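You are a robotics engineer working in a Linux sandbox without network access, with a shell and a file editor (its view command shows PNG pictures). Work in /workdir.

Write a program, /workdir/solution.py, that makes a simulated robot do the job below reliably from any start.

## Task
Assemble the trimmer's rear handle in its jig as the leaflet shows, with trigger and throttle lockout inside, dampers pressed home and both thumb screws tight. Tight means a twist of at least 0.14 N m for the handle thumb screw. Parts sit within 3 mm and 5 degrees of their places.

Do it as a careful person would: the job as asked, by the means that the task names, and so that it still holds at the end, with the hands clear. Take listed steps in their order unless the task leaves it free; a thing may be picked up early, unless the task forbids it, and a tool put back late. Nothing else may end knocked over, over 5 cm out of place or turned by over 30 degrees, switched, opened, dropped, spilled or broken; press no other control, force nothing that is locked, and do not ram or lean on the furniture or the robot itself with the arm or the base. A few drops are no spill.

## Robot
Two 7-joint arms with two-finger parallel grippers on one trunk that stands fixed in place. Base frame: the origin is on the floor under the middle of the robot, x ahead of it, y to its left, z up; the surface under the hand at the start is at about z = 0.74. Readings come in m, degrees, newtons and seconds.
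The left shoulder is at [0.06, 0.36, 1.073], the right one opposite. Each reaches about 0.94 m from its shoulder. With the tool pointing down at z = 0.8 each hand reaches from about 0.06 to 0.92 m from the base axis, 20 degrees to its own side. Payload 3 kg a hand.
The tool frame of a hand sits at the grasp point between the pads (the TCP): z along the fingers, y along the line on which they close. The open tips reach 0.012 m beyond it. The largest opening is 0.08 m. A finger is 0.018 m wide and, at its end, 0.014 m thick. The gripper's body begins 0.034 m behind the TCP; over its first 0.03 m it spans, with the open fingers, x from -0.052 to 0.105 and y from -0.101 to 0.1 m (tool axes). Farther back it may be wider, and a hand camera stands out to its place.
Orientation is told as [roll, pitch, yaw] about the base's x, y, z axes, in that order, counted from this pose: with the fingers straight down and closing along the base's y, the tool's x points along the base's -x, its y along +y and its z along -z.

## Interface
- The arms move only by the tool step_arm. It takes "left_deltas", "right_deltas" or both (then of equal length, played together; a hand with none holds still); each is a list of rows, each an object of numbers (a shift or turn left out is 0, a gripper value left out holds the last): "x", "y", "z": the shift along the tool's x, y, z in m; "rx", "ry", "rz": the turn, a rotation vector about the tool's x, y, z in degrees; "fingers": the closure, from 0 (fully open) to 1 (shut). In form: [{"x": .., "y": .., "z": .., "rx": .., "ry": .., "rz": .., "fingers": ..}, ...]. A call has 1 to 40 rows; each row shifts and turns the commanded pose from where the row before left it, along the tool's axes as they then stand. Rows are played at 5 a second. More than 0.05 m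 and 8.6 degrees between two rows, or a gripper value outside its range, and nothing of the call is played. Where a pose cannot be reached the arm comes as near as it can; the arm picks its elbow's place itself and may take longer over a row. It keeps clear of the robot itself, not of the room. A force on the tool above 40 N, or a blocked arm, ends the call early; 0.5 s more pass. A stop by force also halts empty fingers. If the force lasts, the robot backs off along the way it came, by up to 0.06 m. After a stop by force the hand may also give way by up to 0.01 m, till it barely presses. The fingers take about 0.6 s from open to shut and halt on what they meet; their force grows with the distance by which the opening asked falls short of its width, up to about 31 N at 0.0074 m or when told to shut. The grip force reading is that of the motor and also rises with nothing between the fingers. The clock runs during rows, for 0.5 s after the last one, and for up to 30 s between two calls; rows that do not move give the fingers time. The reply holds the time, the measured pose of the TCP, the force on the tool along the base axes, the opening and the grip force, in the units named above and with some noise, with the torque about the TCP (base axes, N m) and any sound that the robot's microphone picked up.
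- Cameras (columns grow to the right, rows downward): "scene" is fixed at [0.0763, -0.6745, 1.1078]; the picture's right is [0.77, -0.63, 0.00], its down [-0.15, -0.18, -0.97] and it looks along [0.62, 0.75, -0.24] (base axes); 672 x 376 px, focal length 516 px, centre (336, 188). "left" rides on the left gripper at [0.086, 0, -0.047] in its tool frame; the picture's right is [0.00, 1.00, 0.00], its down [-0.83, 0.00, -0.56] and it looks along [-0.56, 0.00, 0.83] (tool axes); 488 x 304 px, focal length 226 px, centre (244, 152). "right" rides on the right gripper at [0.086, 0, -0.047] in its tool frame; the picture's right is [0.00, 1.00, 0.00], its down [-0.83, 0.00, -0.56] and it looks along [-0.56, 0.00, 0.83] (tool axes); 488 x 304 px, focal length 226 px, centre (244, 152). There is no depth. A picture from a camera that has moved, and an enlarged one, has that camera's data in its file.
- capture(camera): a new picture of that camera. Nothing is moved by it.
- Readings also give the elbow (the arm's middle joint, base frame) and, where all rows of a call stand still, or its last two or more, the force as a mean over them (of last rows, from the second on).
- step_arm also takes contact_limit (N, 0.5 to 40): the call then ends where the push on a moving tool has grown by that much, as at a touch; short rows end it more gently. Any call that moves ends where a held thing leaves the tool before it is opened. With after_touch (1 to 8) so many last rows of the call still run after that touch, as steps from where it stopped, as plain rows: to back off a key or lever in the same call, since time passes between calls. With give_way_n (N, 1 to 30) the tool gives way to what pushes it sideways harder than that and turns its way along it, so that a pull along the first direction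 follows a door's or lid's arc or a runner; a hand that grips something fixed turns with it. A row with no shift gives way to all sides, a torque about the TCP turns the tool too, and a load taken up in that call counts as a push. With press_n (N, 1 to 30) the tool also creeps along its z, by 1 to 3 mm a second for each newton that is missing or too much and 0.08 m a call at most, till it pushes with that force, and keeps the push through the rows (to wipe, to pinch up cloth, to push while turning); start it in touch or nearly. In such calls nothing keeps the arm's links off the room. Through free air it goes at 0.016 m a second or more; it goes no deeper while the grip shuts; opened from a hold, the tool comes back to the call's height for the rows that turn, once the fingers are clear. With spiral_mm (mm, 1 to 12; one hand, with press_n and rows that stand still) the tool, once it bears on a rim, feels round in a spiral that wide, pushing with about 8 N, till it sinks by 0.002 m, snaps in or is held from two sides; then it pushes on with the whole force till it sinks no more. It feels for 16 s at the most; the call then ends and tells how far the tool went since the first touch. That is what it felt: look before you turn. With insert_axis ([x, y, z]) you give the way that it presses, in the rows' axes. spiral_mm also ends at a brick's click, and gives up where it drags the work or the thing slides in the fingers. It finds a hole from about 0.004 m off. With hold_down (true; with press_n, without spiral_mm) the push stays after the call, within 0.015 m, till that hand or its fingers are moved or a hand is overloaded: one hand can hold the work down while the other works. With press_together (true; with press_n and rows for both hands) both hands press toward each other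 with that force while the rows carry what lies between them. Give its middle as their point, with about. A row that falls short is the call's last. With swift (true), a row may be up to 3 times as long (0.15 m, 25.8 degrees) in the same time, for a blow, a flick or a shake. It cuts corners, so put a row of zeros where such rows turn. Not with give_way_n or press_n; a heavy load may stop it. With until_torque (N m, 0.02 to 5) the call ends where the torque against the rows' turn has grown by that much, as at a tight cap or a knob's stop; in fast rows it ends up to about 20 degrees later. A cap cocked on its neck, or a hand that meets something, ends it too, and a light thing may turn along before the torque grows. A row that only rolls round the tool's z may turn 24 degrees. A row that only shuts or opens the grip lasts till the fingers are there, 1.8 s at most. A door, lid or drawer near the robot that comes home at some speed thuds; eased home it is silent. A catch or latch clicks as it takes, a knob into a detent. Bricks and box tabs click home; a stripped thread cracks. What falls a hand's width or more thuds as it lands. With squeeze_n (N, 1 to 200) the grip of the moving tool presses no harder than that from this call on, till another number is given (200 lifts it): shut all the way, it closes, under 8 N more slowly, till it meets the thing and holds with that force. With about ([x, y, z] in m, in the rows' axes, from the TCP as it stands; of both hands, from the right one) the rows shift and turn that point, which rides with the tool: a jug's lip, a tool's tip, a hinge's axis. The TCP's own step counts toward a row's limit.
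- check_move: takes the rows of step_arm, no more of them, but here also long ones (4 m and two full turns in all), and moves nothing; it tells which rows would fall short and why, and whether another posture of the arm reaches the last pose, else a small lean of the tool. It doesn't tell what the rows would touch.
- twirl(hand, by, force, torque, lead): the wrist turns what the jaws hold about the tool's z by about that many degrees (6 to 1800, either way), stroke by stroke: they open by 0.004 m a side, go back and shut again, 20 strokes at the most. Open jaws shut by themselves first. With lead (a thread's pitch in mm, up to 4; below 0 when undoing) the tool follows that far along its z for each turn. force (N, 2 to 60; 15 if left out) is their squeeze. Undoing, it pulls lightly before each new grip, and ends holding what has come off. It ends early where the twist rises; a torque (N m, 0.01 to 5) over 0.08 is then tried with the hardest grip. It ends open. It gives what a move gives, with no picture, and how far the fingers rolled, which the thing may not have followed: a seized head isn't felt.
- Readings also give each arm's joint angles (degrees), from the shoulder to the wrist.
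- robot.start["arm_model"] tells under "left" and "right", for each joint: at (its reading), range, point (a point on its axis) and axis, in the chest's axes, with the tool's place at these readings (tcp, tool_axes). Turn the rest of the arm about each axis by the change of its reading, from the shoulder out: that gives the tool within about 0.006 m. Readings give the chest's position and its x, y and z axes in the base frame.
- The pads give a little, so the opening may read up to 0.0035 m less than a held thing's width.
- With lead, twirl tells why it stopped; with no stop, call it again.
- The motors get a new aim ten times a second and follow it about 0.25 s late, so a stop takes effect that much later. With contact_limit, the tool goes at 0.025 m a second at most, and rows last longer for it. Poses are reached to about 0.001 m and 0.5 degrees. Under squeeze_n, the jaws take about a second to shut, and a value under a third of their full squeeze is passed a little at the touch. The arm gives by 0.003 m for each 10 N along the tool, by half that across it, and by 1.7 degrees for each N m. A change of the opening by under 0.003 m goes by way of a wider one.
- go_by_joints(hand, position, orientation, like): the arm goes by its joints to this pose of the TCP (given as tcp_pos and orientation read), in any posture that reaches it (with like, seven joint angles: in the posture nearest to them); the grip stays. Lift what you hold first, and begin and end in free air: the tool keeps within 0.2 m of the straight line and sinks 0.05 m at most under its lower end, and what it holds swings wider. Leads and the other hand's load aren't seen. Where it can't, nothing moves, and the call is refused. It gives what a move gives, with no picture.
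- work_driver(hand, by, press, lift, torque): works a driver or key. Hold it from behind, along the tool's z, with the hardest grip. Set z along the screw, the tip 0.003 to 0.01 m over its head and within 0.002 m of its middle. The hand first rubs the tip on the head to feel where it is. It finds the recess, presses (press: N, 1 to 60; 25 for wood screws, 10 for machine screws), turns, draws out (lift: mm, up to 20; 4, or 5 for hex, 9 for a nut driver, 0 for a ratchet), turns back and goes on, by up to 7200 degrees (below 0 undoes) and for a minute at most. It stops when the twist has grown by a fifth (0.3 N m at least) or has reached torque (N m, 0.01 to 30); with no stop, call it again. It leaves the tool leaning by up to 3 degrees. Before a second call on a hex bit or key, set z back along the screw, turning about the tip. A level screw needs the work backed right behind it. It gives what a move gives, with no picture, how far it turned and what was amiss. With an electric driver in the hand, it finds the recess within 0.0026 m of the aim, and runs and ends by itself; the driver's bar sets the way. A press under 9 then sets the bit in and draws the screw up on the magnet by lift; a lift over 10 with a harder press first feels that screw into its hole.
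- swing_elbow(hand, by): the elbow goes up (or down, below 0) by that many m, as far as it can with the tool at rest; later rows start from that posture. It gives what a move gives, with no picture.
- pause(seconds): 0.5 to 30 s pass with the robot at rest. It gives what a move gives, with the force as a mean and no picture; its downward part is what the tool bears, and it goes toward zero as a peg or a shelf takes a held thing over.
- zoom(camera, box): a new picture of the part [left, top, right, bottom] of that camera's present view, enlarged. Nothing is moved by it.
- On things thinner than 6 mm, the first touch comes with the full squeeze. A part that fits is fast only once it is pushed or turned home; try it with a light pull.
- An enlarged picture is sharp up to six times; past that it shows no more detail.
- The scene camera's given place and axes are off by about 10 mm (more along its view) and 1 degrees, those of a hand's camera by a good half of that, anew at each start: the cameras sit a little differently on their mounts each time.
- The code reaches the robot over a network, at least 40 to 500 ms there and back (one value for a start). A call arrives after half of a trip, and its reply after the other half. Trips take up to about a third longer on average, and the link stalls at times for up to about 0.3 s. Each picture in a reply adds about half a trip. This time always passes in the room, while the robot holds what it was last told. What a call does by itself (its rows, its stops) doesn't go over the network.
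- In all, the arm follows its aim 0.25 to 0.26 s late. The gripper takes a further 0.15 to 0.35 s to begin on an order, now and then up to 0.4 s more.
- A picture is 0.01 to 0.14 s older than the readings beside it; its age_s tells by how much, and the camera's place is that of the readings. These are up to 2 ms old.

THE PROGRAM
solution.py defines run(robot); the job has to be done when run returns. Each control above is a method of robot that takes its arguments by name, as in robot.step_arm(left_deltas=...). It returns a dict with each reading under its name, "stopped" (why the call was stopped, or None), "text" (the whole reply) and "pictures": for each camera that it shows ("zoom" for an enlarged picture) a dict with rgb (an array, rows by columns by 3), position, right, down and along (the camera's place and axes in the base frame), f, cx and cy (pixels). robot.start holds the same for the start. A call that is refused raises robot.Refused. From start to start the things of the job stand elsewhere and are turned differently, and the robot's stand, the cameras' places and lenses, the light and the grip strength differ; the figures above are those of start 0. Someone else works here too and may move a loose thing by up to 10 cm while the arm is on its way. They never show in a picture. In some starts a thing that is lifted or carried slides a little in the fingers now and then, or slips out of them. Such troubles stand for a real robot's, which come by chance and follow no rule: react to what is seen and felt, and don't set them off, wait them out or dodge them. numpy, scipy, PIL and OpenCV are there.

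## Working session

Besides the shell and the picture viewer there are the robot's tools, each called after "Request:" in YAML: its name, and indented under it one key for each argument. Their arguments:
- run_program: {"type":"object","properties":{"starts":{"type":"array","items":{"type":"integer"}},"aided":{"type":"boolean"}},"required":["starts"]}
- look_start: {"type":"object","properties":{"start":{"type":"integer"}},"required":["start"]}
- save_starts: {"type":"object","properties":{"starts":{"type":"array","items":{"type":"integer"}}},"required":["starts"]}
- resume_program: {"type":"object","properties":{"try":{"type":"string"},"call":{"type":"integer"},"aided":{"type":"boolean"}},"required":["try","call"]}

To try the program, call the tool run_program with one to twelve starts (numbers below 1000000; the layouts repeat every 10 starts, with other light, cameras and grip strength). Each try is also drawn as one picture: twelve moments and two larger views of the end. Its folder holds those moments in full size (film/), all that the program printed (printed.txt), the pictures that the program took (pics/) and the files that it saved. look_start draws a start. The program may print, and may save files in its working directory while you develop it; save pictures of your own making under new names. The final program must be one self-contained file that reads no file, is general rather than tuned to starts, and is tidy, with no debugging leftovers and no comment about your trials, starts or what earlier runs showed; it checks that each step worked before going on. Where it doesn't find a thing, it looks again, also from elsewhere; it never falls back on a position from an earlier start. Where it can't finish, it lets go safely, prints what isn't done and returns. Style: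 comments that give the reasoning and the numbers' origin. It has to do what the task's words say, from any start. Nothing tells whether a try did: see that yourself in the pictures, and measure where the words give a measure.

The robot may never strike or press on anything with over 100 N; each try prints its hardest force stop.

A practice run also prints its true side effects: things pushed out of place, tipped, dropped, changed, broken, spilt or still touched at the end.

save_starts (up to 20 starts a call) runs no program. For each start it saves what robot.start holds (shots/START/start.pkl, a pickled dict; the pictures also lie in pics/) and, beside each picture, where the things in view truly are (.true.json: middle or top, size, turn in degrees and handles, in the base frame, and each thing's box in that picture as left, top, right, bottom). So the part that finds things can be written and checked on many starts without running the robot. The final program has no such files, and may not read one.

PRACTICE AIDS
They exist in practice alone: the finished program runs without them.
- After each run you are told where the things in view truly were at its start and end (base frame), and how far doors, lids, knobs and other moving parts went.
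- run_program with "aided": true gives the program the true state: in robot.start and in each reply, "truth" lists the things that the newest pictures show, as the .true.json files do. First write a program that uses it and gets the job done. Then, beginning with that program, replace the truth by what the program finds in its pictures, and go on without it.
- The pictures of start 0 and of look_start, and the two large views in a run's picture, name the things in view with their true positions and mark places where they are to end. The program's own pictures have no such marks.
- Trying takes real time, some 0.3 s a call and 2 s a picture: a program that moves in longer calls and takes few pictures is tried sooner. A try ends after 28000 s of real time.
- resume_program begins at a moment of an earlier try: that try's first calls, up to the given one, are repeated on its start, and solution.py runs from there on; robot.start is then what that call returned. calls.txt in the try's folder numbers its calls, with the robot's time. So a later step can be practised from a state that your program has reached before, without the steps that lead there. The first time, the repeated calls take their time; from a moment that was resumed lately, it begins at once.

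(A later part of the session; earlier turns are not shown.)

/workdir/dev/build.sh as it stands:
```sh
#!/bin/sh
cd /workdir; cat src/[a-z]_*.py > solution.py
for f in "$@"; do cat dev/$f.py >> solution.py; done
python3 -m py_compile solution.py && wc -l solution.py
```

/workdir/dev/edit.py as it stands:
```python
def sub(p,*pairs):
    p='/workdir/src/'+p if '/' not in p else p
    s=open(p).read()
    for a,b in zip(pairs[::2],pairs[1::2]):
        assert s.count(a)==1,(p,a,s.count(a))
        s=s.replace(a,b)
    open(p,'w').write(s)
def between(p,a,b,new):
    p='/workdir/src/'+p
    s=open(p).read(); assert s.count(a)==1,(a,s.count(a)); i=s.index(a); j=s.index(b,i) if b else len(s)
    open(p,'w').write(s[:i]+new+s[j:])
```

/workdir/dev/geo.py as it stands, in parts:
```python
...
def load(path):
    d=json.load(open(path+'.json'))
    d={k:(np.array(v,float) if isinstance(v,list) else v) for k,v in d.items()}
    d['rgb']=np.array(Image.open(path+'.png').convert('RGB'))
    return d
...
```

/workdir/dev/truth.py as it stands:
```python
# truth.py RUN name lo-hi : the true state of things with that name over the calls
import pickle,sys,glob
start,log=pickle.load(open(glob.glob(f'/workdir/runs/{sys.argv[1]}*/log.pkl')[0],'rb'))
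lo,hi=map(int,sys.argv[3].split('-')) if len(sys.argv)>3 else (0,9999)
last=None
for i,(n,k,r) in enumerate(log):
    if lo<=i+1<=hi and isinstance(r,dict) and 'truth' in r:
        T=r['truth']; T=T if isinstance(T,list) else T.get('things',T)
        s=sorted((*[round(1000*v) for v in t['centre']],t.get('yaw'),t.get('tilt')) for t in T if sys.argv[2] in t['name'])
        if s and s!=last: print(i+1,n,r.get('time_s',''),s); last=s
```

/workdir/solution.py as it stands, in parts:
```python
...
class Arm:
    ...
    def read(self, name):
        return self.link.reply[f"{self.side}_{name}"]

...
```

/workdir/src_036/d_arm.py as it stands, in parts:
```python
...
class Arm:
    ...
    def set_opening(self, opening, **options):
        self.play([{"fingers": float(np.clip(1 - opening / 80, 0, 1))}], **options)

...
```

```bash
cd /workdir/src; cat d_arm.py
```

```text
# ---------------------------------------------------------------- moving

FINGERS_DOWN = np.diag([-1.0, 1.0, -1.0, 1.0])
TABLE = 740.0
CRUISE = TABLE + 100  # the TCP's least height on the way: what it holds then clears the bench's tallest things


def note(*things):
    print(*things)


class Trouble(Exception):
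    """A step did not go as planned; the job decides whether to try it again."""


class Missing(Exception):
    """The job can't be finished."""


def hand(x, y, z, yaw=0.0, pitch=0.0):
    """A tool pose. A positive pitch raises the camera's side and points the fingers that way."""
    return frame(x, y, z, yaw, pitch) @ FINGERS_DOWN


def pitch_of(tool):
    return math.degrees(math.atan2(tool[2, 0], -tool[2, 2]))


class Link:
    """The robot and its latest reply."""

    def __init__(self, robot):
        self.robot, self.reply, self.heard = robot, robot.start, ""

    def call(self, control, **arguments):
        try:
            reply = getattr(self.robot, control)(**arguments)
        except self.robot.Refused as refusal:
            raise Trouble(f"{control} was refused: {refusal}") from refusal
        self.heard += str(reply.get("heard") or "")
        if "time_s" in reply:  # a picture comes without readings
            self.reply = reply
        return reply


class Arm:
    def __init__(self, link, side):
        self.link, self.side = link, side
        self.sign = 1 if side == "left" else -1
        self.shoulder = np.array([60.0, 360.0 * self.sign, 1073.0])
        self.mount = np.eye(4)  # the true camera in the frame of the told one
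        self.offset = np.zeros(3)  # the told camera places are shifted so far against the tool's readings
        self.calibrated, self.table_colour = False, None
        self.held_width = None  # the opening's reading while a part is held
        self.cramped = False  # whether a move has fallen short since the posture was last set
        self.room = Heights(leaflet_from(915))  # until the bench is mapped: the nearest that the leaflet may stand

    def read(self, name):
        return self.link.reply[f"{self.side}_{name}"]

    @property
    def pose(self):
        pose = frame(*(1000 * np.array(self.read("tcp_pos"))))
        pose[:3, :3] = Rotation.from_euler("xyz", self.read("orientation"), degrees=True).as_matrix()
        return pose @ FINGERS_DOWN

    @property
    def opening(self):
        return 1000 * self.read("opening")

    def stretch(self, tools):
        """The wrist's distance from the shoulder, 719 mm at the most by the arm's model: the wrist lies
        207 mm behind the TCP and 88 mm off the tool's axis."""
        axis = tools[..., :3, 2]
        flange = tools[..., :3, 3] - 207 * axis - self.shoulder
        along = (flange * axis).sum(-1)
        return np.hypot(np.linalg.norm(flange - along[..., None] * axis, axis=-1) - 88, along)

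    def twist(self, tools):
        """The last joint's turn from the middle of its range, which ends 164 degrees either way."""
        bearing = np.arctan2(tools[..., 1, 3] - self.shoulder[1], tools[..., 0, 3] - self.shoulder[0])
        return wrap(np.degrees(np.arctan2(-tools[..., 0, 1], tools[..., 1, 1]) - bearing) + 45 * self.sign)

    def reaches(self, tools):
        return (self.stretch(tools) < 718) & (np.abs(self.twist(tools)) < 152)

    def strain(self, tools):
        """A cost that rises toward the ends of the reach and of the last joint's range, and is infinite beyond."""
        stretch, twist = self.stretch(tools), np.abs(self.twist(tools))
        cost = ((stretch - 685).clip(0) / 14) ** 2 + 3 * (stretch - 712).clip(0) + (twist - 125).clip(0) / 25
        return np.where(self.reaches(tools), cost, np.inf)

    def rows(self, poses, step=45.0):
        """Rows that lead in straight lines from the present pose through these."""
        rows, now = [], self.pose
        for pose in poses:
            change = as_six(inv(now) @ pose)
            count = int(max(np.linalg.norm(change[:3]) / step, np.linalg.norm(change[3:]) / 8)) + 1
            for k in range(count):
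                shift = nudge(change * k / count)[:3, :3].T @ change[:3] / count / 1000
                rows.append(dict(zip(("x", "y", "z", "rx", "ry", "rz"), map(float, [*shift, *change[3:] / count]))))
            now = pose
        return rows

    def play(self, rows, **options):
        """Plays the rows; returns why they stopped early, or None."""
        for start in range(0, len(rows), 40):
            reply = self.link.call("step_arm", **{f"{self.side}_deltas": rows[start:start + 40]}, **options)
            if self.held_width and self.opening < min(self.held_width / 2, 6):
                self.held_width = None
                raise Trouble("the part has slipped out of the fingers")
            if reply["stopped"]:
                return reply["stopped"]
        return None

    def miss(self, pose):
        """How far the tool is from the pose: the shift along the base's axes, and the angle."""
        return pose[:3, 3] - self.pose[:3, 3], np.linalg.norm(as_six(inv(self.pose) @ pose)[3:])

    def move(self, *poses, opening=None, step=45.0):
        """Moves through free air."""
        for _ in range(3):
            rows = self.rows(poses, step) + [{"z": 0.0}]
            if opening is not None:
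                rows[0]["fingers"] = 1 - opening / 80
            stopped = self.play(rows)
            if stopped:
                raise Trouble(f"the {self.side} arm {stopped}")
            shift, angle = self.miss(poses[-1])
            if np.linalg.norm(shift) < 2.5 and angle < 1.5:
                return
            if np.linalg.norm(shift) > 25 or angle > 15:
                break
            poses = poses[-1:]
        self.cramped = True
        raise Trouble(f"the {self.side} arm fell {np.linalg.norm(shift):.0f} mm and {angle:.0f} degrees short")

    def lower(self, goal, limit):
        """Straight down to the goal in short rows; returns whether a touch of that force ended it."""
        stopped = self.play(self.rows([goal], 2.0) + [{"z": 0.0}], contact_limit=limit)
        note('    lower', self.miss(goal)[0], self.read('ft_force'), stopped and stopped[:40], self.link.reply.get('heard'))
        return bool(stopped)

    def press(self, force, rows=({"z": 0.0},) * 10, **options):
        """Bears straight down with that force."""
        self.play(list(rows), press_n=force, insert_axis=[float(v) for v in -self.pose[2, :3]], **options)
        note('    pressed', force, options, self.read('ft_force'), self.link.reply.get('heard'), (self.link.reply['stopped'] or '')[28:130])

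    def feel(self, touch, force=4):
        """Sets the shut fingertips down where a surface is expected; returns how much lower it is."""
        self.travel(raised(touch, 12), opening=0)
        if not self.lower(raised(touch, -10), 2):
            sunk = np.inf
        else:
            self.press(force)  # after a stop the hand backs off a little, so only now do the tips rest on it
            sunk = self.miss(touch)[0][2]
        self.move(raised(touch, 30))
        note('  felt', sunk)
        return sunk

    def align(self, pose, within, point=(0, 0, 0), tries=12):
        """Brings a point of the tool over its place. The joints stick and slip by about a millimetre,
        but the readings are ten times finer, so part of the miss is made up until it is small."""
        for _ in range(tries):
            shift, angle = self.miss(pose)
            if np.linalg.norm((carry(pose, point) - carry(self.pose, point))[:2]) < within \
                    and abs(shift[2]) < 1 and angle < 0.7:
                return
            self.play(self.rows([self.pose @ nudge(0.6 * as_six(inv(self.pose) @ pose))]))

    def route(self, goal, load=None):
        """Poses up, across and down to the goal. The turn goes the way the last joint allows, and the
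        way is drawn in where it would leave the reach or swing the load (points in the tool's frame)
        out toward the leaflet."""
        start = self.pose
        height = max(start[2, 3], goal[2, 3], CRUISE)
        bearings = [math.degrees(math.atan2(*(pose[:2, 3] - self.shoulder[:2])[::-1])) for pose in (start, goal)]
        turn = self.twist(goal) - self.twist(start) + bearings[1] - bearings[0]
        lean = pitch_of(goal) - pitch_of(start)
        distance = np.linalg.norm(goal[:2, 3] - start[:2, 3])
        if distance < 15 and abs(turn) < 10 and abs(lean) < 5:
            return [goal]
        poses = [raised(start, min(CRUISE, height) - start[2, 3])] if start[2, 3] < CRUISE - 5 else []
        low, high = max(start[2, 3], CRUISE), max(goal[2, 3], CRUISE)
        count = int(max(distance / 42, math.hypot(turn, lean) / 7.5)) + 1
        for share in np.arange(1, count + 1) / count:
            x, y = start[:2, 3] + share * (goal[:2, 3] - start[:2, 3])
            pose = hand(x, y, low + share * (high - low), yaw_of(start) + share * turn, pitch_of(start) + share * lean)
            if load is not None:
                limit = max(carry(start, load)[:, 0].max(), carry(goal, load)[:, 0].max())
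                pose[0, 3] -= max(0.0, carry(pose, load)[:, 0].max() - max(limit, 930))
            while self.stretch(pose) > 714 or pose[0, 3] > 700 and not self.room.clears(pose, 80, 10):
                pose[:2, 3] += 0.005 * (self.shoulder[:2] - pose[:2, 3])
            poses.append(pose)
        return poses + [goal]

    def travel(self, goal, load=None, opening=None):
        """With a load the arm goes at half its pace."""
        joints = np.abs(self.read("joint angles"))
        if load is None and (self.cramped or joints[2] > 70 or joints[4] > 135):
            self.unwind()
        self.move(*self.route(goal, load), opening=opening, step=45.0 if load is None else 22.5)

    def unwind(self):
        """Near the poses where two joints line up, the arm may wind itself toward their stops. High over
        the bench's front edge it is set back to a plain posture: elbow up, third and fifth joint at zero."""
        note('  unwind', self.side, self.read('joint angles'))
        self.cramped, high = False, raised(self.pose, max(0, 980 - self.pose[2, 3]))
        high[0, 3] = min(high[0, 3], 660)
        self.play(self.rows([raised(self.pose, max(0, CRUISE - self.pose[2, 3])), high]))
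        self.link.call("go_by_joints", hand=self.side, position=[0.6, 0.36 * self.sign, 1.0], orientation=[0, 0, 0],
                       like=[0, 10, 0, 120, 0, 50, 0])

    def viewpoint(self, point, turn, pitch, distance):
        """The reachable pose that looks at the point most nearly as asked. turn counts from the arm's
        bearing toward its own side; at 180 the camera is between the hand and the robot."""
        yaw = math.degrees(math.atan2(point[1] - self.shoulder[1], point[0] - self.shoulder[0])) - self.sign * turn
        options = [(abs(more) / 25 + abs(p - pitch) / 12 + (d - distance) / 60, eye_on(point, yaw + more, p, d))
                   for more in range(-90, 91, 15) for p in range(-20, 56, 6) for d in distance + np.arange(0, 181, 30)]
        for _, pose in sorted(options, key=first):
            if (self.reaches(pose) and self.stretch(pose) < 705
                    and pose[2, 3] > CRUISE and self.room.clears(pose, 80, 15)):
                return pose
        raise Trouble(f"the {self.side} camera can't be turned on {np.round(point)}")

    def park(self):
        """Out of the other arm's way and out of the light, but not so near that the upper arm stands upright."""
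        goal = hand(520, 620 * self.sign, 950, yaw_of(self.pose))
        goal = hand(*goal[:3, 3], yaw_of(goal) + np.clip(self.twist(goal), -120, 120) - self.twist(goal))
        if np.linalg.norm(self.miss(goal)[0]) > 20:
            self.travel(goal)

    def set_opening(self, opening, **options):
        self.play([{"fingers": float(np.clip(1 - opening / 80, 0, 1))}], **options)

    def look_wide(self, times=2):
        """The whole picture, enlarged so many times."""
        width, height = 488 // times, 304 // times
        return View(self, [(x, y, x + width, y + height) for y in range(0, 304, height) for x in range(0, 488, width)])

    def look(self, points, margin=6.0):
        """A picture enlarged as far as these points, with a margin in mm, still fit into it."""
        told = self.link.robot.start["pictures"][self.side]
        camera = self.pose @ CAMERA @ self.mount
        seen = carry(inv(camera), points)
        pixels = Lens((304, 488), told["f"], (244, 152)).pixels(seen).clip(0, (488, 304))
        low, high = pixels.min(0), pixels.max(0)
        need = (high - low + 2 * margin * told["f"] / np.median(seen[:, 2])) / (61, 38)
        size = np.clip(np.ceil(need.max()), 1, 8) * np.array([61, 38])
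        corner = np.round((low + high - size) / 2).clip(0, (488, 304) - size)
        return View(self, [(*corner, *corner + size)])


def eye_on(point, yaw, pitch, distance):
    """The tool pose whose camera looks straight at the point from that distance."""
    turned = hand(0, 0, 0, yaw, pitch)
    return frame(*(point - carry(turned @ CAMERA, (0, 0, distance)))) @ turned
```

```bash
cd /workdir/dev; cat calls.py | head -20; ./py - <<'E'
import pickle
start,log=pickle.load(open('/workdir/runs/036_start45/log.pkl','rb'))
for i in (74,75,76,77):
    n,k,r=log[i]; print(i+1,n,{a:([{x:round(y,4) for x,y in row.items()} for row in b] if 'deltas' in a and len(b)<6 else '') for a,b in k.items()})
    if 'time_s' in r: print('   ',r['right_tcp_pos'],r['right_orientation'],r['right_opening'],r['right_ft_force'],r['stopped'])
E
grep -n "def widest" -A12 ../src/e_plan.py; grep -n "def clears" -B3 -A28 ../src/e_plan.py
```

```text
# calls.py RUN name lo-hi: arm readings and the truth of the named thing
import pickle,glob,sys,numpy as np
start,log=pickle.load(open(glob.glob(f'/workdir/runs/{sys.argv[1]}*/log.pkl')[0],'rb'))
lo,hi=map(int,sys.argv[3].split('-'))
for i in range(lo-1,hi):
    n,k,r=log[i]
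    if n!='zoom' and isinstance(r,dict):
        s=k.get('hand') or ('left' if 'left_deltas' in k else 'right')
        T=r.get('truth',[]); T=T if isinstance(T,list) else T.get('things',T)
        t=[(*[round(1000*v) for v in t['centre']],round(t.get('yaw')),t.get('tilt')) for t in T if sys.argv[2] in t['name']]
        print(i+1,s[0],[round(1000*v) for v in r[s+'_tcp_pos']],[round(v) for v in r[s+'_orientation']],round(1000*r[s+'_opening'],1),[round(v) for v in r[s+'_ft_force']],*t,r.get('heard') or '',(r['stopped'] or '')[:50])
75 step_arm {'right_deltas': ''}
    [0.7907, -0.1933, 0.8228] [0.1, 0.0, 44.2] 0.0799 [0.0, -0.5, 0.1] None
76 zoom {'camera': '', 'box': ''}
77 step_arm {'right_deltas': [{'x': -0.0006, 'y': -0.001, 'z': 0.0444, 'rx': 0.0998, 'ry': 0.0003, 'rz': -0.2881, 'fingers': np.float64(0.675)}, {'z': 0.0}]}
    [0.7907, -0.1941, 0.786] [0.5, 0.3, 44.8] 0.0784 [0.3, 0.3, 2.3] stopped in row 2 (right hand): the force on the tool passed its limit at 40 N (the readings are from after the stop); the commanded pose is now the measured one
78 step_arm {'right_deltas': [{'x': 0.0001, 'y': 0.0001, 'z': -0.0135, 'rx': -0.0, 'ry': 0.0, 'rz': 0.0}, {'x': 0.0001, 'y': 0.0001, 'z': -0.0135, 'rx': -0.0, 'ry': 0.0, 'rz': 0.0}, {'x': 0.0001, 'y': 0.0001, 'z': -0.0135, 'rx': -0.0, 'ry': 0.0, 'rz': 0.0}, {'x': 0.0001, 'y': 0.0001, 'z': -0.0135, 'rx': -0.0, 'ry': 0.0, 'rz': 0.0}, {'z': 0.0}]}
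    [0.7906, -0.1946, 0.8391] [0.5, 0.3, 44.8] 0.0784 [0.5, 0.2, 0.3] None
43:    def widest(self, tool, width):
44-        """The opening that leaves the most play round a part of that width."""
45-        return next((width + 2 * play for play in PLAYS if self.clears(tool, width + 2 * play)), width + 2 * PLAYS[-1])
46-
47-
48-def leaflet_from(foot):
49-    """The heights of a leaflet whose foot is at that x (one, or one for each y); it leans away by 28 degrees."""
50-    x = Heights.CORNER[0] + np.arange(Heights.SHAPE[0], dtype=np.float32)[:, None]
51-    return TABLE + np.maximum(1.88 * (x - foot * np.ones(Heights.SHAPE[1], np.float32)), 0)
52-
53-
54-@functools.cache
55-def underside(opening, margin):
33-        along = points[:, None] + np.arange(1.5, 30)[:, None] * way[:, None]
34-        return (along[..., 2] > self.at(along)).all(1)
35-
36:    def clears(self, tools, opening, margin=0.8):
37-        """For each tool pose, whether the hand stays over everything."""
38-        if len(tools) > 500:  # in halves, to save memory
39-            return np.hstack([self.clears(half, opening, margin) for half in np.array_split(tools, 2)])
40-        points = underside(opening, margin) @ tools[..., :3, :3].swapaxes(-1, -2) + tools[..., None, :3, 3]
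41-        return (points[..., 2] - self.at(points) > 0.75).all(-1)
42-
43-    def widest(self, tool, width):
44-        """The opening that leaves the most play round a part of that width."""
45-        return next((width + 2 * play for play in PLAYS if self.clears(tool, width + 2 * play)), width + 2 * PLAYS[-1])
46-
47-
48-def leaflet_from(foot):
49-    """The heights of a leaflet whose foot is at that x (one, or one for each y); it leans away by 28 degrees."""
50-    x = Heights.CORNER[0] + np.arange(Heights.SHAPE[0], dtype=np.float32)[:, None]
51-    return TABLE + np.maximum(1.88 * (x - foot * np.ones(Heights.SHAPE[1], np.float32)), 0)
52-
53-
54-@functools.cache
55-def underside(opening, margin):
56-    """Points on the hand's lower faces, in the tool's frame, widened by the margin (measured in pictures)."""
57-    def patch(x0, x1, y0, y1, z, spacing):
58-        xs, ys = (np.linspace(a - margin, b + margin, int(abs(b - a) / spacing) + 2) for a, b in ((x0, x1), (y0, y1)))
59-        return np.array([(x, y, z) for x in xs for y in ys])
60-
61-    inner = opening / 2
62-    finger = np.vstack([patch(-5.5 + margin, 5.5 - margin, inner, inner + 14, 12, 3),  # its corners are rounded
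63-                        patch(-9, 9, inner, inner + 14, 9.5, 3), patch(-10, 10, inner, inner + 24, -12, 6)])
64-    body = [patch(-22, 22, -101, 101, -31, 11), patch(-52, -22, -30, 30, -41, 10)]
```

```bash
cd /workdir/dev; cat > e3.py <<'E'
from edit import *
sub('d_arm.py','''        """Moves through free air."""
''','''        """Moves through free air. The fingers lag behind the arm, so they open on the way but close beforehand."""
        if opening is not None and opening < self.opening - 3:
            self.set_opening(opening)
''')
E
./py e3.py; ./py truth.py 036_start45 "handle thumb" | cut -c1-150 | head -40; grep -n -E "TROUBLE|plan thumb|settled|measured thumb" ../runs/036_start45/notes.txt | cut -c1-200
```

```text
1 step_arm 3.1 [(695, -274, 757, 46.0, 0), (758, -145, 757, 47.0, 0)]
77 step_arm 135.6 [(695, -274, 757, 46.0, 0), (750, -139, 754, 39.0, 42)]
329 step_arm 590.6 [(695, -274, 757, 46.0, 0), (749, -139, 754, 39.0, 42)]
332 step_arm 593.8 [(695, -274, 757, 46.0, 0), (750, -139, 778, 39.0, 42)]
333 step_arm 600.8 [(693, -169, 778, -146.0, 72), (695, -274, 757, 46.0, 0)]
334 step_arm 601.9 [(694, -169, 768, -147.0, 72), (695, -274, 757, 46.0, 0)]
335 step_arm 605.1 [(695, -274, 757, 46.0, 0), (695, -169, 748, -147.0, 72)]
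336 step_arm 606.5 [(693, -170, 748, -146.0, 70), (695, -274, 757, 46.0, 0)]
354 step_arm 647.2 [(693, -170, 772, -146.0, 70), (695, -274, 757, 46.0, 0)]
355 step_arm 651.0 [(695, -274, 757, 46.0, 0), (748, -68, 816, -126.0, 1)]
356 zoom  [(695, -274, 757, 46.0, 0), (748, -69, 816, -126.0, 1)]
357 step_arm 652.6 [(695, -274, 757, 46.0, 0), (749, -69, 801, -125.0, 0)]
359 step_arm 654.6 [(695, -274, 757, 46.0, 0), (749, -68, 800, -126.0, 1)]
361 step_arm 657.4 [(695, -274, 757, 46.0, 0), (749, -69, 787, -126.0, 0)]
362 step_arm 658.8 [(695, -274, 757, 46.0, 0), (749, -69, 782, -125.0, 0)]
373 twirl 739.2 [(695, -274, 757, 46.0, 0), (749, -70, 779, -64.0, 0)]
374 twirl 801.7 [(695, -274, 757, 46.0, 0), (749, -69, 777, 118.0, 0)]
375 twirl 848.6 [(695, -274, 757, 46.0, 0), (749, -69, 777, -155.0, 0)]
386 step_arm 868.4 [(643, -299, 757, 174.0, 180), (749, -69, 777, -155.0, 0)]
411 step_arm 920.2 [(637, -297, 757, 177.0, 179), (749, -69, 777, -155.0, 0)]
414 step_arm 923.6 [(637, -297, 781, 177.0, 179), (749, -69, 777, -155.0, 0)]
415 step_arm 930.8 [(689, -181, 790, 50.0, 101), (749, -69, 777, -155.0, 0)]
416 step_arm 931.9 [(689, -180, 781, 49.0, 101), (749, -69, 777, -155.0, 0)]
417 step_arm 935.1 [(689, -180, 759, 50.0, 101), (749, -69, 777, -155.0, 0)]
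418 step_arm 936.5 [(683, -180, 748, 143.0, 74), (749, -69, 777, -155.0, 0)]
419 step_arm 937.9 [(686, -179, 751, 89.0, 90), (749, -69, 777, -155.0, 0)]
420 step_arm 939.1 [(686, -179, 751, 90.0, 90), (749, -69, 777, -155.0, 0)]
431 step_arm 969.3 [(686, -179, 751, 89.0, 90), (749, -69, 777, -155.0, 0)]
434 step_arm 972.7 [(686, -179, 775, 89.0, 90), (749, -69, 777, -155.0, 0)]
435 step_arm 976.5 [(693, -170, 780, 34.0, 89), (749, -69, 777, -155.0, 0)]
436 step_arm 977.7 [(694, -169, 770, 29.0, 90), (749, -69, 777, -155.0, 0)]
437 step_arm 981.0 [(694, -170, 751, 32.0, 90), (749, -69, 777, -155.0, 0)]
438 step_arm 982.4 [(694, -170, 751, 30.0, 90), (749, -69, 777, -155.0, 0)]
452 step_arm 1019.3 [(693, -170, 751, 31.0, 90), (749, -69, 777, -155.0, 0)]
455 step_arm 1022.7 [(693, -170, 775, 31.0, 90), (749, -69, 777, -155.0, 0)]
456 step_arm 1027.1 [(733, 93, 816, 138.0, 0), (749, -69, 777, -155.0, 0)]
457 zoom  [(733, 93, 816, 138.0, 1), (749, -69, 777, -155.0, 0)]
458 step_arm 1028.7 [(734, 92, 800, 138.0, 0), (749, -69, 777, -155.0, 0)]
459 step_arm 1029.7 [(733, 93, 800, 138.0, 0), (749, -69, 777, -155.0, 0)]
461 step_arm 1032.5 [(733, 92, 786, 138.0, 0), (749, -69, 777, -155.0, 0)]
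23: 77 TROUBLE the right arm stopped in row 2 (right hand): the force on the tool passed its limit at 40 N (the readings are from after the stop); the commanded pose is now the measured one
193:304 plan thumb screw right direct cost 0.93 pitch -0.00 0.00 yaw 120.00 grip [0 0 32] 22
194:307   measured thumb screw 1 [751.79 -142.31 740.4 0 0 -0.2] change [-5.78 2.41 0.01] 0.15
195:307 TROUBLE the thumb screw isn't where it was
202:324   settled thumb screw False [745.75 -131.75 763.39] 43.04 -6.00
203:324 plan thumb screw right via [ 686. -156.] lean 73 cost 5.61 pitch -24.00 6.00 yaw 2.11 grip [-10.12 -0.37 33.29] 22.00
208:345   settled thumb screw False [697.75 -179.5 752.59] 70.00 -17.38
209:345 plan thumb screw right direct cost 9.30 pitch -30.00 40.00 yaw -179.31 grip [-3.54 -0.04 33.21] 22.00
224:383 plan thumb screw right direct cost 1.55 pitch 12.00 12.00 yaw 15.00 grip [1.13 0.3 32.88] 22
225:385   measured thumb screw 1 [695.23 -273.65 740.38 -0 -0 0.23] change [0.82 0.2 -0.02] 0.54
226:385 plan thumb screw right direct cost 0.95 pitch 12.00 12.00 yaw 15.00 grip [1.13 0.3 32.88] 22
228:389   measured thumb screw 2 [695.24 -273.64 740.36 -0 -0 0.23] change [0.01 0 -0.02] 0.00
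229:389 TROUBLE the thumb screw isn't where it was
236:406   settled thumb screw False [642.75 -298.25 744.39] 178.00 -25.00
237:406 plan thumb screw right via [ 671. -180.] lean 100 cost 14.62 pitch 48.00 -30.00 yaw -165.02 grip [1.48 0.38 5.71] 4.80
242:427   settled thumb screw False [697.5 -179.25 751.19] 90.00 -17.38
243:427 plan thumb screw right via [ 685. -155.] lean 90 cost 1.57 pitch 0.00 0.00 yaw -0.00 grip [-5.5 0 29] 22.00
248:447   settled thumb screw False [699.25 -180.25 751.19] 90.00 -17.50
249:447 plan thumb screw right direct cost 14.57 pitch 48.00 -42.00 yaw 0.07 grip [-3.68 -0 33.09] 22.00
```

```bash
cd /workdir/dev; grep -n -E "return spring|stray|ring|TROUBLE" ../runs/036_start47/notes.txt | cut -c1-200 | head -30; ./py truth.py 036_start47 "spring" | head -3 | cut -c1-200
```

```text
20: 73 return spring [(0.72, 641, -166, 0), (0.7, 904, -338, 0), (0.61, 636, -196, 0), (0.6, 1026, 257, 0)]
97:220 return spring [(0.89, 905, -338, 0), (0.52, 1003, -319, 0), (0.52, 998, -331, 0), (0.49, 675, -446, 0)]
98:220   stray [692.5 -205 761.29] 0.15
99:220   ring [761.14 -297.61 765.39] 0.49
100:220   ring [740.84 -297.61 765.39] 0.43
101:226   located return spring 1.00 [904.14 -337.55 749.4] lean 0.00 yaw -149.50
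102:226   settled return spring True [904.14 -337.55 749.39] 0.00 0.00
103:230   spring [904.13 -337.73 740.29 -0 -0 -150] 0.71
104:230 plan return spring right direct cost 11.61 pitch 24.00 24.00 yaw -67.50 grip [1.55 -3.75 24.7] 10.50
105:232 plan return spring right direct cost 10.95 pitch 24.00 24.00 yaw -67.50 grip [1.55 -3.75 24.7] 10.50
122:264   spring [797.5 -203.01 756.29 0 0 -88.79] 1.04
123:264   sits return spring [0.03 0.68 0] 0.83 time 340.00
147:290   spring [796.86 -203.32 756.29 0 0 -90.29] 1.02
148:290   sits return spring [0.03 0.72 0] -0.22 time 376.90
183:345   spring [797.11 -203.42 756.29 0 0 -89.29] 1.05
184:345   sits return spring [-0.11 0.57 0] 0.95 time 451.70
1 step_arm 3.0 [(670, -790, 747, -90.0, 0), (904, -338, 749, -150.0, 0)]
20 step_arm 26.4 [(904, -338, 749, -150.0, 0)]
60 step_arm 77.7 [(670, -790, 747, -90.0, 0), (904, -338, 749, -150.0, 0)]
```

```bash
cd /workdir/dev; ./build.sh rec; python3 -c "import ast;ast.parse(open('/workdir/solution.py').read())"; wc -l /workdir/solution.py
```

```text
2256 solution.py
2256 /workdir/solution.py
```

Request:
run_program:
  starts: [48,51,52,53,55,57,58]
  aided: true

```text
start 48: the program ran to its end; ended at 1034 s after 503 calls; force stops 0; side effects: none; picture: runs/037_start48/film.png
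truly, at the start (base frame, m): upper handle shell middle [0.886, 0.216, 0.747], turned 162.0 degrees; throttle trigger middle [0.621, -0.034, 0.749], turned 49.0 degrees; throttle lockout lever middle [0.643, 0.22, 0.749], turned 9.0 degrees; return spring middle [0.888, 0.084, 0.749], turned -93.0 degrees; stop switch middle [0.807, -0.447, 0.749], turned -161.0 degrees; throttle cable guide middle [0.681, -0.249, 0.749], turned 154.0 degrees; vibration damper middle [0.771, -0.297, 0.749], turned 70.0 degrees; vibration damper middle [0.608, -0.203, 0.749], turned 8.0 degrees; handle thumb screw middle [0.597, -0.306, 0.757], turned 25.0 degrees; handle thumb screw middle [0.57, -0.151, 0.757], turned -26.0 degrees; line eyelet middle [0.665, -0.51, 0.75], turned -90.0 degrees; lower handle shell middle [0.769, -0.099, 0.763], turned -90.0 degrees; line eyelet middle [0.665, -0.585, 0.75], turned -84.0 degrees
truly, at the end (base frame, m): upper handle shell middle [0.769, -0.098, 0.773], turned -90.0 degrees; throttle trigger middle [0.789, -0.133, 0.765], turned -89.0 degrees; throttle lockout lever middle [0.811, -0.081, 0.765], turned -88.0 degrees; return spring middle [0.799, -0.104, 0.765], turned -90.0 degrees; stop switch middle [0.81, -0.184, 0.765], turned -136.0 degrees; throttle cable guide middle [0.751, -0.202, 0.765], turned -90.0 degrees; vibration damper middle [0.773, -0.184, 0.766], turned -142.0 degrees; vibration damper middle [0.726, -0.184, 0.766], turned 10.0 degrees; handle thumb screw middle [0.736, -0.008, 0.777], turned 93.0 degrees; handle thumb screw middle [0.751, -0.169, 0.777], turned -53.0 degrees; line eyelet middle [0.665, -0.585, 0.75], turned -84.0 degrees; feed spring middle [0.67, -0.69, 0.747], turned -90.0 degrees;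 line eyelet middle [0.665, -0.51, 0.75], turned -90.0 degrees; line head housing middle [0.795, -0.58, 0.761], turned -80.0 degrees; cracked pulley middle [0.795, 0.595, 0.756], turned -90.0 degrees; scrap tray middle [0.81, 0.76, 0.754], turned -90.0 degrees
Trying again: the upper shell isn't where it was.
The handle is assembled and both thumb screws are tight.
calls 503 cpu 18.8
MB 277

start 51: the program ran to its end; ended at 1143 s after 546 calls; force stops 0; side effects: none; picture: runs/037_start51/film.png
truly, at the start (base frame, m): upper handle shell middle [0.943, 0.316, 0.747], turned -163.0 degrees; throttle trigger middle [0.683, 0.38, 0.749], turned 6.0 degrees; throttle lockout lever middle [0.656, 0.228, 0.749], turned 73.0 degrees; return spring middle [0.641, -0.15, 0.749], turned 121.0 degrees; stop switch middle [0.738, -0.269, 0.749], turned 87.0 degrees; throttle cable guide middle [0.884, -0.13, 0.749], turned -173.0 degrees; vibration damper middle [0.662, 0.107, 0.749], turned -43.0 degrees; vibration damper middle [0.587, -0.138, 0.749], turned -5.0 degrees; handle thumb screw middle [0.805, -0.152, 0.757], turned 81.0 degrees; handle thumb screw middle [0.786, -0.356, 0.757], turned -124.0 degrees; line eyelet middle [0.665, -0.41, 0.75], turned -90.0 degrees; lower handle shell middle [0.769, 0.001, 0.763], turned -90.0 degrees
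truly, at the end (base frame, m): upper handle shell middle [0.769, 0.001, 0.773], turned -90.0 degrees; throttle trigger middle [0.789, -0.033, 0.765], turned -88.0 degrees; throttle lockout lever middle [0.809, 0.018, 0.765], turned -90.0 degrees; throttle cable guide middle [0.751, -0.102, 0.765], turned -90.0 degrees; vibration damper middle [0.727, -0.085, 0.766], turned -65.0 degrees; handle thumb screw middle [0.751, -0.069, 0.777], turned 51.0 degrees; handle thumb screw middle [0.736, 0.092, 0.777], turned -17.0 degrees; feed spring middle [0.67, -0.59, 0.747], turned -90.0 degrees; line eyelet middle [0.665, -0.485, 0.75], turned -84.0 degrees; line eyelet middle [0.665, -0.41, 0.75], turned -90.0 degrees; cracked pulley middle [0.795, 0.695, 0.756], turned -90.0 degrees; line head housing middle [0.795, -0.48, 0.761], turned -80.0 degrees; scrap tray middle [0.81, 0.86, 0.754], turned -90.0 degrees; friction plate middle [0.905, 0.695, 0.747], turned -90.0 degrees
Trying again: the part has slipped out of the fingers.
Trying again: the part has slipped out of the fingers.
The handle is assembled and both thumb screws are tight.
calls 546 cpu 22.2
MB 277

start 52: the program ran to its end; ended at 1146 s after 571 calls; force stops 0; side effects: none; picture: runs/037_start52/film.png
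truly, at the start (base frame, m): upper handle shell middle [0.886, 0.07, 0.747], turned -78.0 degrees; throttle trigger middle [0.727, 0.025, 0.749], turned 168.0 degrees; throttle lockout lever middle [0.681, 0.173, 0.749], turned 131.0 degrees; return spring middle [0.621, -0.096, 0.749], turned 80.0 degrees; stop switch middle [0.716, -0.394, 0.749], turned -2.0 degrees; throttle cable guide middle [0.643, -0.286, 0.749], turned -61.0 degrees; vibration damper middle [0.614, -0.239, 0.749], turned 57.0 degrees; vibration damper middle [0.763, -0.367, 0.749], turned -168.0 degrees; handle thumb screw middle [0.695, -0.138, 0.757], turned 35.0 degrees; handle thumb screw middle [0.939, -0.282, 0.757], turned 42.0 degrees; line eyelet middle [0.715, -0.61, 0.75], turned -90.0 degrees; lower handle shell middle [0.819, -0.199, 0.763], turned -90.0 degrees; line eyelet middle [0.715, -0.685, 0.75], turned -84.0 degrees; screw block middle [0.9, -0.45, 0.753], turned -90.0 degrees
truly, at the end (base frame, m): upper handle shell middle [0.819, -0.2, 0.773], turned -90.0 degrees; throttle trigger middle [0.84, -0.233, 0.765], turned -89.0 degrees; throttle lockout lever middle [0.86, -0.183, 0.765], turned -90.0 degrees; return spring middle [0.849, -0.205, 0.765], turned -91.0 degrees; stop switch middle [0.86, -0.284, 0.765], turned -136.0 degrees; throttle cable guide middle [0.801, -0.303, 0.765], turned -90.0 degrees; vibration damper middle [0.777, -0.285, 0.766], turned -120.0 degrees; vibration damper middle [0.824, -0.285, 0.766], turned 161.0 degrees; handle thumb screw middle [0.786, -0.109, 0.777], turned 166.0 degrees; handle thumb screw middle [0.801, -0.27, 0.777], turned -82.0 degrees; line eyelet middle [0.715, -0.61, 0.75], turned -90.0 degrees; line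 eyelet middle [0.715, -0.685, 0.75], turned -84.0 degrees; feed spring middle [0.72, -0.79, 0.747], turned -90.0 degrees; line head housing middle [0.845, -0.68, 0.761], turned -80.0 degrees; scrap tray middle [0.86, 0.66, 0.754], turned -90.0 degrees; cracked pulley middle [0.845, 0.495, 0.756], turned -90.0 degrees
Trying again: the part has slipped out of the fingers.
Trying again: the part has slipped out of the fingers.
Trying again: the part has slipped out of the fingers.
The handle is assembled and both thumb screws are tight.
calls 571 cpu 29.4
MB 451

start 53: the program ran to its end; ended at 1165 s after 601 calls; force stops 0; side effects: none; picture: runs/037_start53/film.png
truly, at the start (base frame, m): upper handle shell middle [0.785, 0.108, 0.747], turned -106.0 degrees; throttle trigger middle [0.625, -0.098, 0.749], turned 156.0 degrees; throttle lockout lever middle [0.653, 0.219, 0.749], turned -90.0 degrees; return spring middle [0.883, -0.136, 0.749], turned -112.0 degrees; stop switch middle [0.728, -0.461, 0.749], turned 9.0 degrees; throttle cable guide middle [0.622, -0.317, 0.749], turned -13.0 degrees; vibration damper middle [0.762, -0.306, 0.749], turned -1.0 degrees; vibration damper middle [0.612, -0.488, 0.749], turned -50.0 degrees; handle thumb screw middle [0.693, -0.296, 0.757], turned -166.0 degrees; handle thumb screw middle [0.778, -0.356, 0.757], turned 104.0 degrees; line eyelet middle [0.665, -0.56, 0.75], turned -90.0 degrees; lower handle shell middle [0.769, -0.149, 0.763], turned -90.0 degrees
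truly, at the end (base frame, m): upper handle shell middle [0.769, -0.15, 0.773], turned -90.0 degrees; throttle trigger middle [0.79, -0.183, 0.765], turned -90.0 degrees; throttle lockout lever middle [0.81, -0.132, 0.765], turned -90.0 degrees; return spring middle [0.799, -0.155, 0.765], turned -89.0 degrees; stop switch middle [0.81, -0.234, 0.765], turned -136.0 degrees; throttle cable guide middle [0.751, -0.253, 0.765], turned -90.0 degrees; vibration damper middle [0.774, -0.235, 0.766], turned 112.0 degrees; handle thumb screw middle [0.751, -0.22, 0.777], turned -177.0 degrees; handle thumb screw middle [0.736, -0.059, 0.777], turned 157.0 degrees; line eyelet middle [0.665, -0.635, 0.75], turned -84.0 degrees; line eyelet middle [0.665, -0.56, 0.75], turned -90.0 degrees; feed spring middle [0.67, -0.74, 0.747], turned -90.0 degrees; line head housing middle [0.795, -0.63, 0.761], turned -80.0 degrees; cracked pulley middle [0.795, 0.545, 0.756], turned -90.0 degrees; scrap tray middle [0.81, 0.71, 0.754], turned -90.0 degrees; friction plate middle [0.905, 0.545, 0.747], turned -90.0 degrees
Trying again: the part has slipped out of the fingers.
Trying again: the part has slipped out of the fingers.
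The handle is assembled and both thumb screws are tight.
calls 601 cpu 38.6
MB 380

start 55: the program ran to its end; ended at 1056 s after 453 calls; force stops 0; side effects: none; picture: runs/037_start55/film.png
truly, at the start (base frame, m): upper handle shell middle [0.768, 0.311, 0.747], turned -72.0 degrees; throttle trigger middle [0.596, 0.16, 0.749], turned 31.0 degrees; throttle lockout lever middle [0.623, 0.264, 0.749], turned 103.0 degrees; return spring middle [0.884, 0.062, 0.749], turned 138.0 degrees; stop switch middle [0.756, -0.295, 0.749], turned 113.0 degrees; throttle cable guide middle [0.634, -0.336, 0.749], turned -173.0 degrees; vibration damper middle [0.915, -0.289, 0.749], turned 17.0 degrees; vibration damper middle [0.791, -0.194, 0.749], turned 148.0 degrees; handle thumb screw middle [0.696, -0.273, 0.757], turned 46.0 degrees; handle thumb screw middle [0.758, -0.145, 0.757], turned 47.0 degrees; line eyelet middle [0.665, -0.41, 0.75], turned -90.0 degrees; lower handle shell middle [0.769, 0.001, 0.763], turned -90.0 degrees; line eyelet middle [0.665, -0.485, 0.75], turned -84.0 degrees; screw block middle [0.85, -0.25, 0.753], turned -90.0 degrees; line head housing middle [0.795, -0.48, 0.761], turned -80.0 degrees; leaflet middle [1.008, 0.048, 0.873], turned -91.0 degrees
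truly, at the end (base frame, m): upper handle shell middle [0.769, 0.001, 0.773], turned -90.0 degrees; throttle trigger middle [0.79, -0.033, 0.765], turned -91.0 degrees; throttle lockout lever middle [0.809, 0.018, 0.765], turned -89.0 degrees; return spring middle [0.798, -0.005, 0.765], turned -90.0 degrees; vibration damper middle [0.726, -0.085, 0.766], turned -56.0 degrees; vibration damper middle [0.773, -0.085, 0.766], turned -70.0 degrees; handle thumb screw middle [0.736, 0.091, 0.777], turned -101.0 degrees; handle thumb screw middle [0.75, -0.07, 0.777], turned 80.0 degrees; feed spring middle [0.67, -0.59, 0.747], turned -90.0 degrees; line eyelet middle [0.665, -0.485, 0.75], turned -84.0 degrees; line eyelet middle [0.665, -0.41, 0.75], turned -90.0 degrees; line head housing middle [0.795, -0.48, 0.761], turned -80.0 degrees; friction plate middle [0.905, 0.695, 0.747], turned -90.0 degrees
Trying again: the part has slipped out of the fingers.
The handle is assembled and both thumb screws are tight.
calls 453 cpu 19.1
MB 278

start 57: the program ran to its end; ended at 1257 s after 693 calls; force stops 0; side effects: none; picture: runs/037_start57/film.png
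truly, at the start (base frame, m): upper handle shell middle [0.888, 0.109, 0.747], turned -110.0 degrees; throttle trigger middle [0.641, -0.01, 0.749], turned 13.0 degrees; throttle lockout lever middle [0.734, 0.067, 0.749], turned -114.0 degrees; return spring middle [0.904, -0.338, 0.749], turned -150.0 degrees; stop switch middle [0.594, -0.318, 0.749], turned -180.0 degrees; throttle cable guide middle [0.604, -0.43, 0.749], turned 66.0 degrees; vibration damper middle [0.661, -0.544, 0.749], turned -75.0 degrees; vibration damper middle [0.628, -0.183, 0.749], turned -154.0 degrees; handle thumb screw middle [0.796, -0.37, 0.757], turned -125.0 degrees; handle thumb screw middle [0.675, -0.445, 0.757], turned 97.0 degrees; lower handle shell middle [0.769, -0.199, 0.763], turned -90.0 degrees; line eyelet middle [0.665, -0.61, 0.75], turned -90.0 degrees; screw block middle [0.85, -0.45, 0.753], turned -90.0 degrees; line eyelet middle [0.665, -0.685, 0.75], turned -84.0 degrees
truly, at the end (base frame, m): upper handle shell middle [0.769, -0.199, 0.773], turned -90.0 degrees; throttle trigger middle [0.789, -0.232, 0.765], turned -90.0 degrees; throttle lockout lever middle [0.808, -0.181, 0.765], turned -89.0 degrees; stop switch middle [0.81, -0.283, 0.765], turned -135.0 degrees; throttle cable guide middle [0.751, -0.302, 0.765], turned -89.0 degrees; vibration damper middle [0.774, -0.284, 0.766], turned 0.0 degrees; handle thumb screw middle [0.751, -0.269, 0.777], turned 52.0 degrees; handle thumb screw middle [0.734, -0.108, 0.777], turned 156.0 degrees; line eyelet middle [0.665, -0.61, 0.75], turned -90.0 degrees; line eyelet middle [0.665, -0.685, 0.75], turned -84.0 degrees; feed spring middle [0.67, -0.79, 0.747], turned -90.0 degrees; line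 head housing middle [0.795, -0.68, 0.761], turned -80.0 degrees; scrap tray middle [0.81, 0.66, 0.754], turned -90.0 degrees; cracked pulley middle [0.795, 0.495, 0.756], turned -90.0 degrees; screw block middle [0.85, -0.45, 0.753], turned -90.0 degrees
Trying again: the part has slipped out of the fingers.
Trying again: the fingers met something over the damper.
Trying again: the part has slipped out of the fingers.
Trying again: the part has slipped out of the fingers.
Trying again: the upper shell isn't where it was.
The handle is assembled and both thumb screws are tight.
calls 693 cpu 35.5
MB 311

start 58: the program ran to its end; ended at 1286 s after 557 calls; force stops 0; side effects: none; picture: runs/037_start58/film.png
truly, at the start (base frame, m): upper handle shell middle [0.886, 0.216, 0.747], turned 162.0 degrees; throttle trigger middle [0.621, -0.034, 0.749], turned 49.0 degrees; throttle lockout lever middle [0.643, 0.22, 0.749], turned 9.0 degrees; return spring middle [0.888, 0.084, 0.749], turned -93.0 degrees; stop switch middle [0.807, -0.447, 0.749], turned -161.0 degrees; throttle cable guide middle [0.681, -0.25, 0.749], turned 154.0 degrees; vibration damper middle [0.771, -0.298, 0.749], turned 70.0 degrees; vibration damper middle [0.608, -0.204, 0.749], turned 8.0 degrees; handle thumb screw middle [0.597, -0.306, 0.757], turned 25.0 degrees; handle thumb screw middle [0.57, -0.152, 0.757], turned -26.0 degrees; line eyelet middle [0.665, -0.51, 0.75], turned -90.0 degrees; lower handle shell middle [0.769, -0.099, 0.763], turned -90.0 degrees
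truly, at the end (base frame, m): upper handle shell middle [0.769, -0.1, 0.773], turned -90.0 degrees; throttle trigger middle [0.789, -0.133, 0.765], turned -91.0 degrees; throttle lockout lever middle [0.811, -0.081, 0.765], turned -87.0 degrees; return spring middle [0.798, -0.105, 0.765], turned -88.0 degrees; throttle cable guide middle [0.75, -0.203, 0.765], turned -91.0 degrees; vibration damper middle [0.773, -0.185, 0.766], turned -141.0 degrees; vibration damper middle [0.726, -0.185, 0.766], turned 10.0 degrees; handle thumb screw middle [0.736, -0.009, 0.777], turned -48.0 degrees; handle thumb screw middle [0.75, -0.17, 0.777], turned -54.0 degrees; line eyelet middle [0.665, -0.585, 0.75], turned -84.0 degrees; feed spring middle [0.67, -0.69, 0.747], turned -90.0 degrees; line eyelet middle [0.665, -0.51, 0.75], turned -90.0 degrees; line head housing middle [0.795, -0.58, 0.761], turned -80.0 degrees; cracked pulley middle [0.795, 0.595, 0.756], turned -90.0 degrees; scrap tray middle [0.81, 0.76, 0.754], turned -90.0 degrees; friction plate middle [0.905, 0.595, 0.747], turned -90.0 degrees
Trying again: the thumb screw isn't where it was.
The handle is assembled and both thumb screws are tight.
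calls 557 cpu 34.6
MB 508
```

```bash
cd /workdir/runs; grep -E "sits throttle lockout" 03[4-7]*/notes.txt | sed 's/notes.txt://; s/sits throttle lockout//' | cut -c1-90; grep -B6 -A3 TROUBLE 037_start48/notes.txt | cut -c1-220; grep -B3 -A1 -E "TROUBLE the (fing|upper)" 037_start57/notes.txt | cut -c1-220; cd ../dev; ./py truth.py 037_start48 upper | head -5;  ./py truth.py 037_start57 upper | head -5; ./py truth.py 037_start58 lockout | tail -12
```

```text
036_start44/257    [0.8 -0.42 2.4] 0.14 time 388.70
036_start45/277    [-1.05 0.32 1.37] -1.20 time 490.00
036_start46/440    [-0.82 -0.73 1.74] -1.87 time 640.60
036_start47/341    [1.08 -0.38 1.38] 0.22 time 447.00
036_start48/408    [0.35 -0.05 0.94] 0.77 time 557.40
036_start49/326    [0.23 -0.15 1.96] 0.19 time 463.00
036_start50/271    [0.89 0.06 1.79] 0.10 time 362.20
037_start48/337    [2.16 0.36 0.82] 2.64 time 470.50
037_start51/410    [0.28 -0.19 2.25] -0.04 time 609.30
037_start52/375    [0.28 -0.5 1.82] 0.46 time 552.70
037_start52/444    [0.03 -0.62 1.82] 0.36 time 657.20
037_start53/464    [0.44 0.18 0.99] -0.23 time 645.90
037_start55/336    [0.52 -0.37 2.24] 0.92 time 524.60
037_start57/498    [0.28 -0.65 1.85] 0.13 time 673.60
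037_start58/329    [2.01 1.33 1.27] 2.67 time 546.70
337   share 0.98
337   sits damper [-0.58 -1.02 0.98] 0 time 470.50
341   spring [796.89 -104.06 756.3 -0 0 -91.1] 0.94
341   sits return spring [0.34 0.48 -0] -1.14 time 475.70
341 plan upper shell left via [700. 165.] lean 0 cost 10.35 pitch -0.00 0.00 yaw 84.00 grip [76 -23 13.8] 50
345   measured upper shell 1 [881.66 213.58 740.32 0 0 158.7] change [1.68 -4.5 0.02] 0.06
345 TROUBLE the upper shell isn't where it was
357 upper shell [(0.85, 913, 179, 162)]
357   stray [865 195 745.3] 0.32
357   stray [985 157.5 745.3] 0.23
112   settled damper False [775.78 -218.23 761.38] 89.74 -0.22
112 plan damper right via [ 699. -377.] lean 18 cost 21.56 pitch 36.00 -36.00 yaw -0.74 grip [-8.92 0.12 21.01] 18.00
117     lower [-1.62 0.92 -1.54] [0.2, -0.9, 1.4] stopped in row 11 (right hand): the forc None
117 TROUBLE the fingers met something over the damper
128 damper []
--
523     lower [-1.07 0.42 -7.66] [-0.1, 0.1, 0.6] stopped in row 7 (left hand): the force  None
527 plan upper shell right direct cost 1.20 pitch -0.00 -0.00 yaw 180.00 grip [0 -50 13.8] 24
532   measured upper shell 1 [703.21 64.1 740.1 0 0 -90.16] change [2.82 -0.53 -0] 0.06
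532 TROUBLE the upper shell isn't where it was
544 upper shell [(0.67, 624, 55, -95)]
1 step_arm 2.6 [(886, 216, 747, 162.0, 0)]
343 step_arm 483.7 [(919, 177, 747, 162.0, 0)]
372 step_arm 523.4 [(919, 176, 747, 162.0, 0)]
375 step_arm 526.1 [(918, 178, 771, 162.0, 0)]
376 step_arm 531.2 [(703, 168, 775, -90.0, 0)]
1 step_arm 2.4 [(888, 109, 747, -110.0, 0)]
515 step_arm 700.4 [(889, 109, 747, -110.0, 0)]
518 step_arm 703.1 [(889, 108, 770, -110.0, 0)]
519 step_arm 707.1 [(696, 71, 776, -91.0, 2)]
520 step_arm 708.1 [(700, 69, 776, -91.0, 2)]
317 step_arm 517.0 [(807, -81, 803, -90.0, 0)]
319 step_arm 518.9 [(806, -82, 789, -90.0, 0)]
321 step_arm 522.1 [(807, -81, 775, -90.0, 0)]
322 step_arm 532.7 [(810, -82, 766, -87.0, 0)]
323 step_arm 534.2 [(810, -82, 765, -88.0, 0)]
384 step_arm 639.6 [(810, -81, 765, -88.0, 0)]
428 twirl 768.1 [(810, -81, 765, -87.0, 0)]
430 twirl 867.9 [(809, -81, 765, -86.0, 0)]
437 step_arm 882.0 [(810, -80, 765, -86.0, 0)]
533 step_arm 1080.0 [(810, -80, 765, -87.0, 0)]
543 twirl 1161.0 [(809, -81, 765, -87.0, 0)]
545 twirl 1260.7 [(811, -81, 765, -87.0, 0)]
```

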